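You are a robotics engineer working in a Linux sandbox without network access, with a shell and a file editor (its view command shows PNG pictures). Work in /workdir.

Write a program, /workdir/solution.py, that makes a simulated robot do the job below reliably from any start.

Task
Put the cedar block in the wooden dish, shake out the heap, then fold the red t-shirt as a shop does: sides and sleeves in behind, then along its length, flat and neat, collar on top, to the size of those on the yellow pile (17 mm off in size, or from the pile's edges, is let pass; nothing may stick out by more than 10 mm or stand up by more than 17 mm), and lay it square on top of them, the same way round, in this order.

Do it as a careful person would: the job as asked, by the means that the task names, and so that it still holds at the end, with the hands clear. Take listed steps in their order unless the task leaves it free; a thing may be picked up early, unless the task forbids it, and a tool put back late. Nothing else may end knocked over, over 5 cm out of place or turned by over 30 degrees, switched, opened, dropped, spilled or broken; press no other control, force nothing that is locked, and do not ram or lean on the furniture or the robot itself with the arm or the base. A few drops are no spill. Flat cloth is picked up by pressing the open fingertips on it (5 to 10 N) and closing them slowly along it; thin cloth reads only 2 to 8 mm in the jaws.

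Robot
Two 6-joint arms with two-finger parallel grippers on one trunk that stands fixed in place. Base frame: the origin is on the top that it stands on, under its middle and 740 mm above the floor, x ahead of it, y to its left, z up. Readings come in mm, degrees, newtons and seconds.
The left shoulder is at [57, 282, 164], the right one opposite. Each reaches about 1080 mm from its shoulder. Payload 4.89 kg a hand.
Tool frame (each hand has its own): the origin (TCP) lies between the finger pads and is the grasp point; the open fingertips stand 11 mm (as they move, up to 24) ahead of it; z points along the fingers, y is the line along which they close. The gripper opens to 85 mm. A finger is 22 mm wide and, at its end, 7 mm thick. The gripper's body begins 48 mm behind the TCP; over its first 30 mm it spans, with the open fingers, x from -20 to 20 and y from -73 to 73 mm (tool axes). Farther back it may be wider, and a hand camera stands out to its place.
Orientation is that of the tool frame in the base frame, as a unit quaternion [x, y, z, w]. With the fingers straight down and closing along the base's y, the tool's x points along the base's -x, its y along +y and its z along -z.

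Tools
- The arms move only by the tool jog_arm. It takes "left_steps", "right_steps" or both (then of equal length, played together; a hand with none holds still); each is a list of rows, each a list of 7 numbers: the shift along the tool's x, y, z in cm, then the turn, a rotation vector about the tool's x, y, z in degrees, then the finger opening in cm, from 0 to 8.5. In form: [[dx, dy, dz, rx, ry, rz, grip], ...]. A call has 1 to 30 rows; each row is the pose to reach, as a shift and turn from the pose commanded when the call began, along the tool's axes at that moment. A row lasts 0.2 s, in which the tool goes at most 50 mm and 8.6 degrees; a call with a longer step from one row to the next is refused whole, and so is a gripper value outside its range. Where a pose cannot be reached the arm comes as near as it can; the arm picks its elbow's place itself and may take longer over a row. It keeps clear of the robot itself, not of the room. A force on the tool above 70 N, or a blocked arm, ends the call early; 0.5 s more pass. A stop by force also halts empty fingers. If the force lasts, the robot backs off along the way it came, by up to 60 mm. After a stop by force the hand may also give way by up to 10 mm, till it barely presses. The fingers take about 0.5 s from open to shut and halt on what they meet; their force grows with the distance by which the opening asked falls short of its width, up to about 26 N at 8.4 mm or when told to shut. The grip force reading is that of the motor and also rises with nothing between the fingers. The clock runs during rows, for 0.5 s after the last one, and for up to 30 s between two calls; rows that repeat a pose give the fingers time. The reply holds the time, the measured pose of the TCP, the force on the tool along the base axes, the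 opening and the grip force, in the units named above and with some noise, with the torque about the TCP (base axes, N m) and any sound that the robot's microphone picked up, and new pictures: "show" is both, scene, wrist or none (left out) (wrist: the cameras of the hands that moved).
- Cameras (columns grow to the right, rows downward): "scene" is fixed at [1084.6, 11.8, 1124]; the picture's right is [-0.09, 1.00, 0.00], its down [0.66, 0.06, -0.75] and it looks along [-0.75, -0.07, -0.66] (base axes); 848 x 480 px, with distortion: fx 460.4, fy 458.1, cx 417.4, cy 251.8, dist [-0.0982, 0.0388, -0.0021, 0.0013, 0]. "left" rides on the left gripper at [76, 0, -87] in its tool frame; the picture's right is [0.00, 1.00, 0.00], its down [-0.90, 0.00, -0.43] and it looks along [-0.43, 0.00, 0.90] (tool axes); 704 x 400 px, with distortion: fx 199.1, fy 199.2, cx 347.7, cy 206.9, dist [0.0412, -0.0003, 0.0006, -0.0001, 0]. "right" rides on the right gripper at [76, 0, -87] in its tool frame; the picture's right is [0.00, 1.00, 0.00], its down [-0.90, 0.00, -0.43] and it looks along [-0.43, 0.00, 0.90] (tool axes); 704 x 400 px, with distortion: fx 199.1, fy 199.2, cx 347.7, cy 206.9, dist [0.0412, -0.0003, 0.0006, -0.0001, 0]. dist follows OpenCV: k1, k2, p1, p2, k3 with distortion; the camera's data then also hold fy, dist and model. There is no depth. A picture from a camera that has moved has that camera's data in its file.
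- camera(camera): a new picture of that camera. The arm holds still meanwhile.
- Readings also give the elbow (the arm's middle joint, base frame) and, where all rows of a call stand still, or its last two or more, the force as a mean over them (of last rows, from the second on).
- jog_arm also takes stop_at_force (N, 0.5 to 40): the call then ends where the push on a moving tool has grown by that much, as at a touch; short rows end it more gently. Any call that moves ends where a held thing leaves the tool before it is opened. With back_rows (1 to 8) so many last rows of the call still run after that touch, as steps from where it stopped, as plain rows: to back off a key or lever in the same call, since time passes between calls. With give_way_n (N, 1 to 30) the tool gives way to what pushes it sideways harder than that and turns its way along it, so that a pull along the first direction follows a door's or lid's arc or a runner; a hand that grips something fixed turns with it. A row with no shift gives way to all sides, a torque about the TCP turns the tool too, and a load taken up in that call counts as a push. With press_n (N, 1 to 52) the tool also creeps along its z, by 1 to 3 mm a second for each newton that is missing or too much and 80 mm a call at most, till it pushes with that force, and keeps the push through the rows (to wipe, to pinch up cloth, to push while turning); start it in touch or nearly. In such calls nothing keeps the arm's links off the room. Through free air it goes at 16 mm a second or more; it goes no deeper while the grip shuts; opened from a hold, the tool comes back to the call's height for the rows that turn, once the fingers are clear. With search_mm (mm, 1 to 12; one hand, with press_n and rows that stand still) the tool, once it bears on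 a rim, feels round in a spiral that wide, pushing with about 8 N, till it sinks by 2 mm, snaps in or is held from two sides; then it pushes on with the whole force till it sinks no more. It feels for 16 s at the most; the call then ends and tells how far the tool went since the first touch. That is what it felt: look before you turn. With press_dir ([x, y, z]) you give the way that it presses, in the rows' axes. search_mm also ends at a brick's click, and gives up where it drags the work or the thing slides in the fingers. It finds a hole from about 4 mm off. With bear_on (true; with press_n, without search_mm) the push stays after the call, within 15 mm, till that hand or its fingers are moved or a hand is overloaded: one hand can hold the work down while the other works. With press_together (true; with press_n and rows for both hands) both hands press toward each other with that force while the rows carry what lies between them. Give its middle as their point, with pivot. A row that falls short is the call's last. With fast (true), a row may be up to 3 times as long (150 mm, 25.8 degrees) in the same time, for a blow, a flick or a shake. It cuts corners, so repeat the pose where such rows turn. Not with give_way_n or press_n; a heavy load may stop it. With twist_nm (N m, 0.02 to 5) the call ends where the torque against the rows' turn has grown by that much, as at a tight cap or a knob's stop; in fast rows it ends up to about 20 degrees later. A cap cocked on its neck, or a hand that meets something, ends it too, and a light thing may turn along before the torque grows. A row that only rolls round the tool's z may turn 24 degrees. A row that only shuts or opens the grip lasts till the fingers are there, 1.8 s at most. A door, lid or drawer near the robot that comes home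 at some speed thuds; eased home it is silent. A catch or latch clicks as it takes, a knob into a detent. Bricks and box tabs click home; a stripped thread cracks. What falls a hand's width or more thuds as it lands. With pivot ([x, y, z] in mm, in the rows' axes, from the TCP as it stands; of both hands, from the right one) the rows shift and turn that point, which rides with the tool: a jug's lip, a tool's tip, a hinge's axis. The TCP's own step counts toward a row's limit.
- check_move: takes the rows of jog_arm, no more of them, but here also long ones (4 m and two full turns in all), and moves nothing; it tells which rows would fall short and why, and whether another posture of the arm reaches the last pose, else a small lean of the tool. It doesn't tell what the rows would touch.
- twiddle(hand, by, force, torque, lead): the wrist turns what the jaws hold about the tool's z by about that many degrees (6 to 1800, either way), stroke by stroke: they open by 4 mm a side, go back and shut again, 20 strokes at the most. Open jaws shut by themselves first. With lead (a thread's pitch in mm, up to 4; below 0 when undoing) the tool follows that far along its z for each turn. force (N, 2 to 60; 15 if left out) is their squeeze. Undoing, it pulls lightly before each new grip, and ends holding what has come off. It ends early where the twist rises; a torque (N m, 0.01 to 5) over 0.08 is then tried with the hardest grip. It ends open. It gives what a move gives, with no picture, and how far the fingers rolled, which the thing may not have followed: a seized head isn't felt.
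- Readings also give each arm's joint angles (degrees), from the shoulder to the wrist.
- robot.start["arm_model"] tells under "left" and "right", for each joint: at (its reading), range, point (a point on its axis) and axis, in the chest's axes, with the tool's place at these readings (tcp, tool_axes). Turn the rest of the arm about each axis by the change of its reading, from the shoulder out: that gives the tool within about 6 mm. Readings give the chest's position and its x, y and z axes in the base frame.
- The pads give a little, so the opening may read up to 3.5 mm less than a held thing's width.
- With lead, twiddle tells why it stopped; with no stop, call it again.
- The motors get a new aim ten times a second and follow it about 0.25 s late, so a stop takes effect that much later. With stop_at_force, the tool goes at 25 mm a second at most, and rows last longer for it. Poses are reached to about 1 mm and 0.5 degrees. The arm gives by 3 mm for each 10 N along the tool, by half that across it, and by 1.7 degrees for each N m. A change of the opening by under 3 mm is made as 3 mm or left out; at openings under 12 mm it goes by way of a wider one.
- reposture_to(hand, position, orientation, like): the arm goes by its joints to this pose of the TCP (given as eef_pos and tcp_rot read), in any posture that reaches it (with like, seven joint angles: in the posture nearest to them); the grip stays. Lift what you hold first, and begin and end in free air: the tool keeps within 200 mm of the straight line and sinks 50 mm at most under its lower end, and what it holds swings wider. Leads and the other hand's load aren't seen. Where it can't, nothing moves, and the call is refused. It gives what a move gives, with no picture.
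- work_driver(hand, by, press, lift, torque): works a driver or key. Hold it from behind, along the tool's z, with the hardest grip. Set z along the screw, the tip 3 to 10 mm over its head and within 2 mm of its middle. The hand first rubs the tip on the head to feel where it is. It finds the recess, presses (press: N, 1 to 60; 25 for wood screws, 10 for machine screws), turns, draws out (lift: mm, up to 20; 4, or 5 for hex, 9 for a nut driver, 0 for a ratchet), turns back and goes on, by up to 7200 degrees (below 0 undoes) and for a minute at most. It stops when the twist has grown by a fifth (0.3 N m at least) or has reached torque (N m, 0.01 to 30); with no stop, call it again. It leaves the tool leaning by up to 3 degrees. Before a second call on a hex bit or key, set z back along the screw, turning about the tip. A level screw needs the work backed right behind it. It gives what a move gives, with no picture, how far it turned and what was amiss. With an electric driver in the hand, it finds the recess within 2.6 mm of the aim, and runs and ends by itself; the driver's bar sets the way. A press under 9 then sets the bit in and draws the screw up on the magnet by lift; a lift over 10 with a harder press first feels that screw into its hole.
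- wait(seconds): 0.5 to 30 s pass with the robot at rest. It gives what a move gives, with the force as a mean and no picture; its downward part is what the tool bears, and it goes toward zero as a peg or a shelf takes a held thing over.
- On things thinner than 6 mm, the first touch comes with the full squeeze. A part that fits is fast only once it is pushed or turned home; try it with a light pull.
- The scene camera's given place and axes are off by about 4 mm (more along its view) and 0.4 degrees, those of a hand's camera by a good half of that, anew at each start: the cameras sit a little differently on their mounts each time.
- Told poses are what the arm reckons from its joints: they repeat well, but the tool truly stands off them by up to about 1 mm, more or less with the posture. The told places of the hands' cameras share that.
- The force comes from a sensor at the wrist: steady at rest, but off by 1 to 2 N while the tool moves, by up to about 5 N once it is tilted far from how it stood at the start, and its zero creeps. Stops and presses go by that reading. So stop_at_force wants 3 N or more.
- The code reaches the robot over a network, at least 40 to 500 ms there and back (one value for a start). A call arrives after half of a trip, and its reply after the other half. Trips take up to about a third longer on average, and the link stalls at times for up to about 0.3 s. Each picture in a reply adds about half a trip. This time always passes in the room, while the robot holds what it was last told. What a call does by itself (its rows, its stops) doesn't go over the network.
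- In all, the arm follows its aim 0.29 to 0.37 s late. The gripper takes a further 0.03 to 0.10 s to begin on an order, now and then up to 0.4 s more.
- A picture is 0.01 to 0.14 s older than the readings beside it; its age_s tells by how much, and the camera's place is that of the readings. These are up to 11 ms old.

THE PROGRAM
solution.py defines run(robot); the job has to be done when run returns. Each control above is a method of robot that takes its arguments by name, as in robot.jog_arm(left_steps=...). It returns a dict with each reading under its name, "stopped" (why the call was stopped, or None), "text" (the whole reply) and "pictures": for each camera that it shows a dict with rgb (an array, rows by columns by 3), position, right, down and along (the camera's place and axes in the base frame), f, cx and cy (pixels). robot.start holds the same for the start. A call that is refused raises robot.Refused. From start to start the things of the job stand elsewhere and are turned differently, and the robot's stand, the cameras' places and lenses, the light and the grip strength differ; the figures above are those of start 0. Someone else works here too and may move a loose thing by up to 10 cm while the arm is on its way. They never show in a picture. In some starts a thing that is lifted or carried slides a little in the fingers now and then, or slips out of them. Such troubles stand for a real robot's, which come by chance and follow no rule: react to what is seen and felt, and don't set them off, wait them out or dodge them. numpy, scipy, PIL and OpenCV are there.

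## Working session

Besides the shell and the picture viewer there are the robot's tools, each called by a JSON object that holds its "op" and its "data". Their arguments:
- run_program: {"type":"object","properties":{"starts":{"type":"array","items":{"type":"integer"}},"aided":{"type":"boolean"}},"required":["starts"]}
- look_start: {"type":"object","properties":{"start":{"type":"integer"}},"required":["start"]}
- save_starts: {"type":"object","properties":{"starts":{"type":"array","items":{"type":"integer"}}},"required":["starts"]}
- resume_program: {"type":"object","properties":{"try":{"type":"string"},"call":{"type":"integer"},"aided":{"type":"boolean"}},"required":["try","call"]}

Start 0 reads:
time_s: 0.0
left_eef_pos: [488.5, 275.8, 320.9]
left_tcp_rot: [0.001, 1.0, 0.0, -0.001]
left_ft_force: [0.0, 0.0, 0.0]
left_torque: [0.0, 0.0, 0.0]
left_opening: 85.0
left_finger_force: 0.0
left_joint angles: [1.4, -8.0, 0.0, 101.2, 93.1, 90.0, 1.2]
left_elbow: [-0.0, 414.0, 585.0]
right_eef_pos: [567.7, -229.7, 355.3]
right_tcp_rot: [0.0, 1.0, 0.0, 0.0]
right_ft_force: [0.0, 0.0, 0.0]
right_torque: [0.0, 0.0, 0.0]
right_opening: 85.0
right_finger_force: 0.1
right_joint angles: [6.3, 4.6, 0.0, 84.0, 88.6, 90.0, 6.3]
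right_elbow: [92.9, -409.0, 588.0]
chest position: [-0.0, -0.1, 163.9]
chest axes: [[1.0, 0.0, 0.0], [0.0, 1.0, 0.0], [0.0, 0.0, 1.0]]
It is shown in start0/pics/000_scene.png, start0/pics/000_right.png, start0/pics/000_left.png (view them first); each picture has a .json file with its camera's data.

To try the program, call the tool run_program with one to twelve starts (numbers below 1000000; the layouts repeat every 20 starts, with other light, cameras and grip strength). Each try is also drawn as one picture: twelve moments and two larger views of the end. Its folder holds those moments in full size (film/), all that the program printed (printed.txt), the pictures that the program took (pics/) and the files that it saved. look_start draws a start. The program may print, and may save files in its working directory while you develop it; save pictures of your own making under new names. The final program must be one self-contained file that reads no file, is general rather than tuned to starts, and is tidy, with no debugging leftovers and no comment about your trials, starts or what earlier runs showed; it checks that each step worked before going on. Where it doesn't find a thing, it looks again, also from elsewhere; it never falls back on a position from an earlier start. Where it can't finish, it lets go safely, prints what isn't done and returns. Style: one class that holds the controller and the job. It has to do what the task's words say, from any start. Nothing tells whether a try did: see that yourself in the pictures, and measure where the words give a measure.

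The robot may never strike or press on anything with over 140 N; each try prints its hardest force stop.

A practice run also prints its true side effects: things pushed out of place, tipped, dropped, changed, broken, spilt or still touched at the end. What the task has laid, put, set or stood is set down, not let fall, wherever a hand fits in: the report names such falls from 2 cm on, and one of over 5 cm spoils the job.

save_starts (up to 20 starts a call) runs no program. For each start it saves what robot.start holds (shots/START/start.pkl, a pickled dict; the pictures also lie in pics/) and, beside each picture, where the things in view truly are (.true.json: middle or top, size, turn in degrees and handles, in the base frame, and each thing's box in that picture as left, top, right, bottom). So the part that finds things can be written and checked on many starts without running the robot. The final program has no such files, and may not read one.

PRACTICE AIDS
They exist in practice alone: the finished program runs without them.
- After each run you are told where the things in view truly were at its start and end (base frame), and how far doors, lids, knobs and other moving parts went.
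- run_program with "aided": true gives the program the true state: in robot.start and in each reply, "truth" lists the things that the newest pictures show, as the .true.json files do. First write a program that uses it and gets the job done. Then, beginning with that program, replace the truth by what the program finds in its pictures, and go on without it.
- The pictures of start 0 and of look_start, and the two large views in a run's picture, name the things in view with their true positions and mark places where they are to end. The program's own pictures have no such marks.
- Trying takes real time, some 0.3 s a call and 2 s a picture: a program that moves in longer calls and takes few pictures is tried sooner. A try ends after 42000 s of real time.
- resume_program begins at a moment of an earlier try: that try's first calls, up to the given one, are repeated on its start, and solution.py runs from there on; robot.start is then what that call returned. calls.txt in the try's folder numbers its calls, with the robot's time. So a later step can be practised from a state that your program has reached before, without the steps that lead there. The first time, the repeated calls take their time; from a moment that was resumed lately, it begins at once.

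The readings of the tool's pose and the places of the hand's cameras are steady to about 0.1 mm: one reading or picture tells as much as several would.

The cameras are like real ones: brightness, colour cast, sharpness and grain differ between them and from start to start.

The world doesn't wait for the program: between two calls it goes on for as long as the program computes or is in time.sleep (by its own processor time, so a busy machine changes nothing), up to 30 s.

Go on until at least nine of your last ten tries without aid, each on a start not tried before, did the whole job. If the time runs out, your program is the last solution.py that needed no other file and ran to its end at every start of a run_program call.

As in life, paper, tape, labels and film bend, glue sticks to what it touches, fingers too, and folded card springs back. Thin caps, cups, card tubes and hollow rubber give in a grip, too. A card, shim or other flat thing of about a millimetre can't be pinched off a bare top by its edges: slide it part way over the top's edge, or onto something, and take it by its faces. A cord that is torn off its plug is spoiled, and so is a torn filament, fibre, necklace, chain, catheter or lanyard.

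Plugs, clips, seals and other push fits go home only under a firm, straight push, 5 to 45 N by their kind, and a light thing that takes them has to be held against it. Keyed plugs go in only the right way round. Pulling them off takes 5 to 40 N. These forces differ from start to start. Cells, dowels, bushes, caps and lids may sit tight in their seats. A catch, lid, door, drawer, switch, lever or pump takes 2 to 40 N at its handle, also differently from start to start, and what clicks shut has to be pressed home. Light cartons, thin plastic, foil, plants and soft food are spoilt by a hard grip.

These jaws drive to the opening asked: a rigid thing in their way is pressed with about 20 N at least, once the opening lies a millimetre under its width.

```bash
cd /workdir; ls -laR . | head -50; cat start0/pics/*.json; nproc; free -g; python3 -c "import numpy, scipy, cv2, PIL; print(numpy.__version__, scipy.__version__, cv2.__version__, PIL.__version__)"; pip list 2>/dev/null
```

```text
.:
total 16
drwxr-xr-x  4 agent agent 4096 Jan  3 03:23 .
drwxr-xr-x 22 root  root  4096 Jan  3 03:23 ..
drwxr-xr-x  2 agent agent 4096 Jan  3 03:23 pics
drwxr-xr-x  3 agent agent 4096 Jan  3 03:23 start0

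./pics:
total 8
drwxr-xr-x 2 agent agent 4096 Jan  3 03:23 .
drwxr-xr-x 4 agent agent 4096 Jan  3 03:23 ..

./start0:
total 12
drwxr-xr-x 3 agent agent 4096 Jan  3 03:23 .
drwxr-xr-x 4 agent agent 4096 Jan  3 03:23 ..
drwxr-xr-x 2 agent agent 4096 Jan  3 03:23 pics

./start0/pics:
total 1360
drwxr-xr-x 2 agent agent   4096 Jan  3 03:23 .
drwxr-xr-x 3 agent agent   4096 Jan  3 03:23 ..
-rw-r--r-- 1 agent agent    272 Jan  1  1970 000_left.json
-rw-r--r-- 1 agent agent 386962 Jan  1  1970 000_left.png
-rw-r--r-- 1 agent agent    271 Jan  1  1970 000_right.json
-rw-r--r-- 1 agent agent 450592 Jan  1  1970 000_right.png
-rw-r--r-- 1 agent agent    275 Jan  1  1970 000_scene.json
-rw-r--r-- 1 agent agent 525805 Jan  1  1970 000_scene.png
{"position": [413.5, 276.0, 407.8], "right": [0.0037, 1.0, -0.0008], "down": [0.9032, -0.003, 0.4292], "along": [0.4292, -0.0023, -0.9032], "f": 199.1, "cx": 347.7, "cy": 206.9, "fy": 199.2, "dist": [0.0412, -0.0003, 0.0006, -0.0001, 0], "model": "radial", "age_s": 0.037}{"position": [492.5, -231.5, 442.1], "right": [0.0008, 1.0, -0.0015], "down": [0.903, -0.0001, 0.4295], "along": [0.4295, -0.0017, -0.903], "f": 199.1, "cx": 347.7, "cy": 206.9, "fy": 199.2, "dist": [0.0412, -0.0003, 0.0006, -0.0001, 0], "model": "radial", "age_s": 0.04}{"position": [1084.6, 11.8, 1124.0], "right": [-0.0919, 0.9958, 0.0], "down": [0.6558, 0.0605, -0.7525], "along": [-0.7494, -0.0691, -0.6586], "f": 460.4, "cx": 417.4, "cy": 251.8, "fy": 458.1, "dist": [-0.0982, 0.0388, -0.0021, 0.0013, 0], "model": "radial", "age_s": 0.072}2
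               total        used        free      shared  buff/cache   available
Mem:               3           0           3           0           0           3
Swap:              0           0           0
2.3.5 1.16.1 4.12.0 12.3.0
```

View /workdir/start0/pics/000_scene.png

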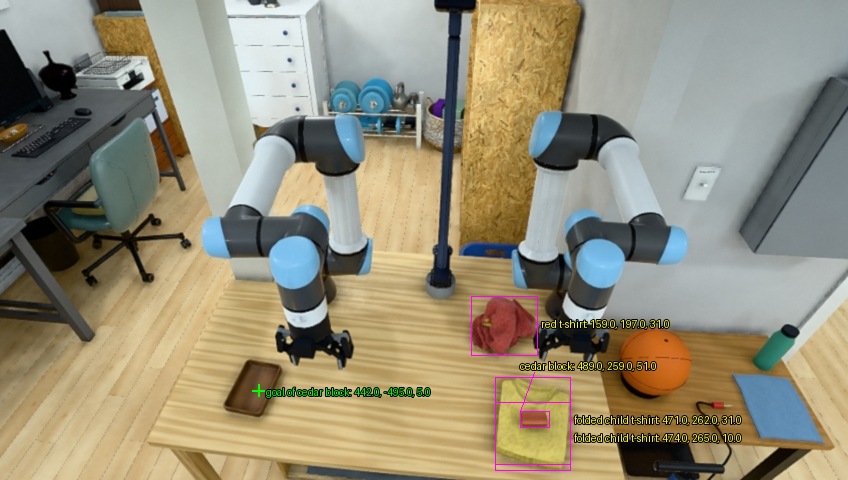

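View /workdir/start0/pics/000_left.png

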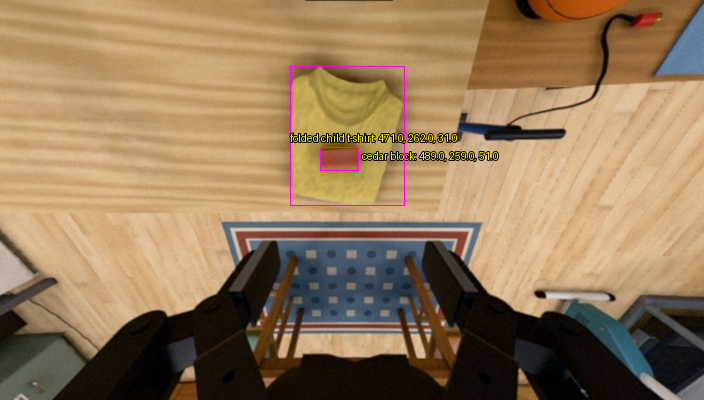

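View /workdir/start0/pics/000_right.png

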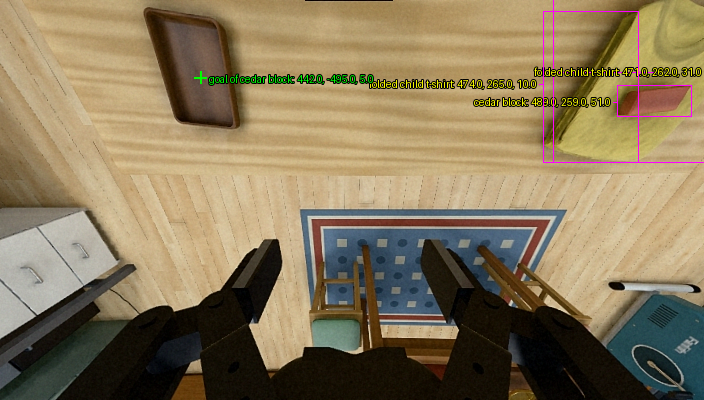

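{"op": "save_starts", "data": {"starts": [0,1,2,3,4,5,6,7,8,9,10,11,12,13,14,15,16,17,18,19]}}

```text
shots/0: start.pkl, pics/000_scene.true.json, pics/000_right.true.json, pics/000_left.true.json
shots/1: start.pkl, pics/000_scene.true.json, pics/000_right.true.json, pics/000_left.true.json
shots/2: start.pkl, pics/000_scene.true.json, pics/000_right.true.json, pics/000_left.true.json
shots/3: start.pkl, pics/000_scene.true.json, pics/000_right.true.json, pics/000_left.true.json
shots/4: start.pkl, pics/000_scene.true.json, pics/000_right.true.json, pics/000_left.true.json
shots/5: start.pkl, pics/000_scene.true.json, pics/000_right.true.json, pics/000_left.true.json
shots/6: start.pkl, pics/000_scene.true.json, pics/000_right.true.json, pics/000_left.true.json
shots/7: start.pkl, pics/000_scene.true.json, pics/000_right.true.json, pics/000_left.true.json
shots/8: start.pkl, pics/000_scene.true.json, pics/000_right.true.json, pics/000_left.true.json
shots/9: start.pkl, pics/000_scene.true.json, pics/000_right.true.json, pics/000_left.true.json
shots/10: start.pkl, pics/000_scene.true.json, pics/000_right.true.json, pics/000_left.true.json
shots/11: start.pkl, pics/000_scene.true.json, pics/000_right.true.json, pics/000_left.true.json
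shots/12: start.pkl, pics/000_scene.true.json, pics/000_right.true.json, pics/000_left.true.json
shots/13: start.pkl, pics/000_scene.true.json, pics/000_right.true.json, pics/000_left.true.json
shots/14: start.pkl, pics/000_scene.true.json, pics/000_right.true.json, pics/000_left.true.json
shots/15: start.pkl, pics/000_scene.true.json, pics/000_right.true.json, pics/000_left.true.json
shots/16: start.pkl, pics/000_scene.true.json, pics/000_right.true.json, pics/000_left.true.json
shots/17: start.pkl, pics/000_scene.true.json, pics/000_right.true.json, pics/000_left.true.json
shots/18: start.pkl, pics/000_scene.true.json, pics/000_right.true.json, pics/000_left.true.json
shots/19: start.pkl, pics/000_scene.true.json, pics/000_right.true.json, pics/000_left.true.json
```

```bash
cd /workdir; ls shots/0 shots/0/pics; cat shots/0/pics/000_scene.true.json; echo; python3 -c "
import pickle,pprint
s=pickle.load(open('shots/0/start.pkl','rb'))
for k,v in s.items():
    if k=='pictures':
        for c,p in v.items(): print(c,{a:(b if a!='rgb' else b.shape) for a,b in p.items()})
    else: print(k); pprint.pprint(v,width=200,compact=True)
"
python3 -c "
import cv2,numpy as np
for g in range(0,20,4):
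    im=[cv2.imread(f'shots/{i}/pics/000_scene.png') for i in range(g,g+4)]
    cv2.imwrite(f'pics/m{g}.png',np.vstack([np.hstack(im[:2]),np.hstack(im[2:])]))
"
```

```text
shots/0:
pics
start.pkl

shots/0/pics:
000_left.json
000_left.png
000_left.true.json
000_right.json
000_right.png
000_right.true.json
000_scene.json
000_scene.png
000_scene.true.json
{"time_s": 0.0, "things": [{"name": "cedar block", "centre": [489.0, 259.0, 51.0], "size": [65.0, 35.0, 18.0], "yaw": 94.0, "tilt": 0, "foot_top_z": [42.0, 60.0], "box": [520, 411, 549, 427]}, {"name": "wooden dish", "top": [442.0, -495.0, 5.0], "size": [100.0, 150.0], "yaw": 85.0}, {"name": "red t-shirt", "centre": [159.0, 197.0, 31.0], "corners": [[51.0, 221.0, 2.0], [198.0, 104.0, 7.0], [264.0, 186.0, 11.0], [159.0, 311.0, 3.0]], "top_z": 106.0, "own_corners": [[227.0, 200.0, 2.0], [169.0, 195.0, 2.0], [124.0, 295.0, 1.0], [214.0, 123.0, 1.0]], "lies_open": 0.2, "neck": [59.0, 205.0, 2.0], "box": [471, 296, 537, 355]}, {"name": "folded child t-shirt", "centre": [471.0, 262.0, 31.0], "size": [189.0, 229.0, 21.0], "yaw": 80.0, "tilt": 0, "foot_top_z": [21.0, 42.0], "box": [495, 377, 570, 464]}, {"name": "folded child t-shirt", "centre": [474.0, 265.0, 10.0], "size": [189.0, 229.0, 21.0], "yaw": 78.0, "tilt": 0, "foot_top_z": [0.0, 21.0], "box": [495, 402, 570, 470]}]}
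stopped
None
text
('time_s: 0.0\n'
 'left_eef_pos: [488.5, 275.8, 320.9]\n'
 'left_tcp_rot: [0.001, 1.0, 0.0, -0.001]\n'
 'left_ft_force: [0.0, 0.0, 0.0]\n'
 'left_torque: [0.0, 0.0, 0.0]\n'
 'left_opening: 85.0\n'
 'left_finger_force: 0.0\n'
 'left_joint angles: [1.4, -8.0, 0.0, 101.2, 93.1, 90.0, 1.2]\n'
 'left_elbow: [-0.0, 414.0, 585.0]\n'
 'right_eef_pos: [567.7, -229.7, 355.3]\n'
 'right_tcp_rot: [0.0, 1.0, 0.0, 0.0]\n'
 'right_ft_force: [0.0, 0.0, 0.0]\n'
 'right_torque: [0.0, 0.0, 0.0]\n'
 'right_opening: 85.0\n'
 'right_finger_force: 0.1\n'
 'right_joint angles: [6.3, 4.6, 0.0, 84.0, 88.6, 90.0, 6.3]\n'
 'right_elbow: [92.9, -409.0, 588.0]\n'
 'chest position: [-0.0, -0.1, 163.9]\n'
 'chest axes: [[1.0, 0.0, 0.0], [0.0, 1.0, 0.0], [0.0, 0.0, 1.0]]')
time_s
0.0
left_eef_pos
[488.5, 275.8, 320.9]
left_tcp_rot
[0.001, 1.0, 0.0, -0.001]
left_ft_force
[0.0, 0.0, 0.0]
left_torque
[0.0, 0.0, 0.0]
left_opening
85.0
left_finger_force
0.0
left_joint angles
[1.4, -8.0, 0.0, 101.2, 93.1, 90.0, 1.2]
left_elbow
[-0.0, 414.0, 585.0]
right_eef_pos
[567.7, -229.7, 355.3]
right_tcp_rot
[0.0, 1.0, 0.0, 0.0]
right_ft_force
[0.0, 0.0, 0.0]
right_torque
[0.0, 0.0, 0.0]
right_opening
85.0
right_finger_force
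0.1
right_joint angles
[6.3, 4.6, 0.0, 84.0, 88.6, 90.0, 6.3]
right_elbow
[92.9, -409.0, 588.0]
chest position
[-0.0, -0.1, 163.9]
chest axes
[[1.0, 0.0, 0.0], [0.0, 1.0, 0.0], [0.0, 0.0, 1.0]]
scene {'position': array([1084.6,   11.8, 1124. ]), 'right': array([-0.0919,  0.9958,  0.    ]), 'down': array([ 0.6558,  0.0605, -0.7525]), 'along': array([-0.7494, -0.0691, -0.6586]), 'f': 460.4, 'cx': 417.4, 'cy': 251.8, 'fy': 458.1, 'dist': array([-0.0982,  0.0388, -0.0021,  0.0013,  0.    ]), 'model': 'radial', 'age_s': 0.072, 'rgb': (480, 848, 3)}
right {'position': array([ 492.5, -231.5,  442.1]), 'right': array([ 8.0e-04,  1.0e+00, -1.5e-03]), 'down': array([ 9.030e-01, -1.000e-04,  4.295e-01]), 'along': array([ 0.4295, -0.0017, -0.903 ]), 'f': 199.1, 'cx': 347.7, 'cy': 206.9, 'fy': 199.2, 'dist': array([ 0.0412, -0.0003,  0.0006, -0.0001,  0.    ]), 'model': 'radial', 'age_s': 0.04, 'rgb': (400, 704, 3)}
left {'position': array([413.5, 276. , 407.8]), 'right': array([ 3.7e-03,  1.0e+00, -8.0e-04]), 'down': array([ 0.9032, -0.003 ,  0.4292]), 'along': array([ 0.4292, -0.0023, -0.9032]), 'f': 199.1, 'cx': 347.7, 'cy': 206.9, 'fy': 199.2, 'dist': array([ 0.0412, -0.0003,  0.0006, -0.0001,  0.    ]), 'model': 'radial', 'age_s': 0.037, 'rgb': (400, 704, 3)}
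arm_model
{'left': {'at': [1.36, -8.05, 0.0, 101.23, 93.13, 90.03, 1.23],
          'axis': [[0.0, 0.0, -1.0], [0.0238, 0.9997, 0.0], [0.0, 0.0, 0.0], [0.0238, 0.9997, 0.0], [-0.0238, -0.9997, 0.0], [0.9997, -0.0238, -0.0009], [0.0009, -0.0005, 1.0]],
          'point': [[60.0, 420.0, 0.0], [56.7, 282.0, 0.0], [56.7, 282.0, 0.0], [0.4, 414.4, 420.9], [391.7, 405.1, 399.1], [388.6, 278.1, 399.1], [488.5, 275.8, 299.0]],
          'range': [[-170.0, 170.0], [-95.0, 112.0], [0.0, 0.0], [2.0, 164.0], [-66.0, 273.0], [-170.0, 170.0], [-175.0, 175.0]],
          'slides': [False, False, False, False, False, False, False],
          'tcp': [488.4, 275.9, 156.9],
          'tool_axes': [[-1.0, 0.0024, 0.0009], [0.0024, 1.0, 0.0005], [-0.0009, 0.0005, -1.0]]},
 'right': {'at': [6.26, 4.56, 0.0, 84.03, 88.58, 90.01, 6.25],
           'axis': [[0.0, 0.0, 1.0], [-0.1091, 0.994, 0.0], [0.0, 0.0, 0.0], [-0.1091, 0.994, 0.0], [0.1091, -0.994, 0.0], [-0.994, -0.1091, 0.0001], [-0.0001, -0.0001, -1.0]],
           'point': [[60.0, -420.0, 0.0], [44.9, -282.8, 0.0], [44.9, -282.8, 0.0], [92.8, -409.4, 423.7], [482.3, -366.6, 433.4], [468.5, -240.4, 433.4], [567.9, -229.5, 333.4]],
           'range': [[-170.0, 170.0], [-95.0, 112.0], [0.0, 0.0], [2.0, 164.0], [-66.0, 273.0], [-170.0, 170.0], [-175.0, 175.0]],
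           'slides': [False, False, False, False, False, False, False],
           'tcp': [567.9, -229.5, 191.3],
           'tool_axes': [[-1.0, -0.0002, 0.0001], [-0.0002, 1.0, -0.0001], [-0.0001, -0.0001, -1.0]]}}
```

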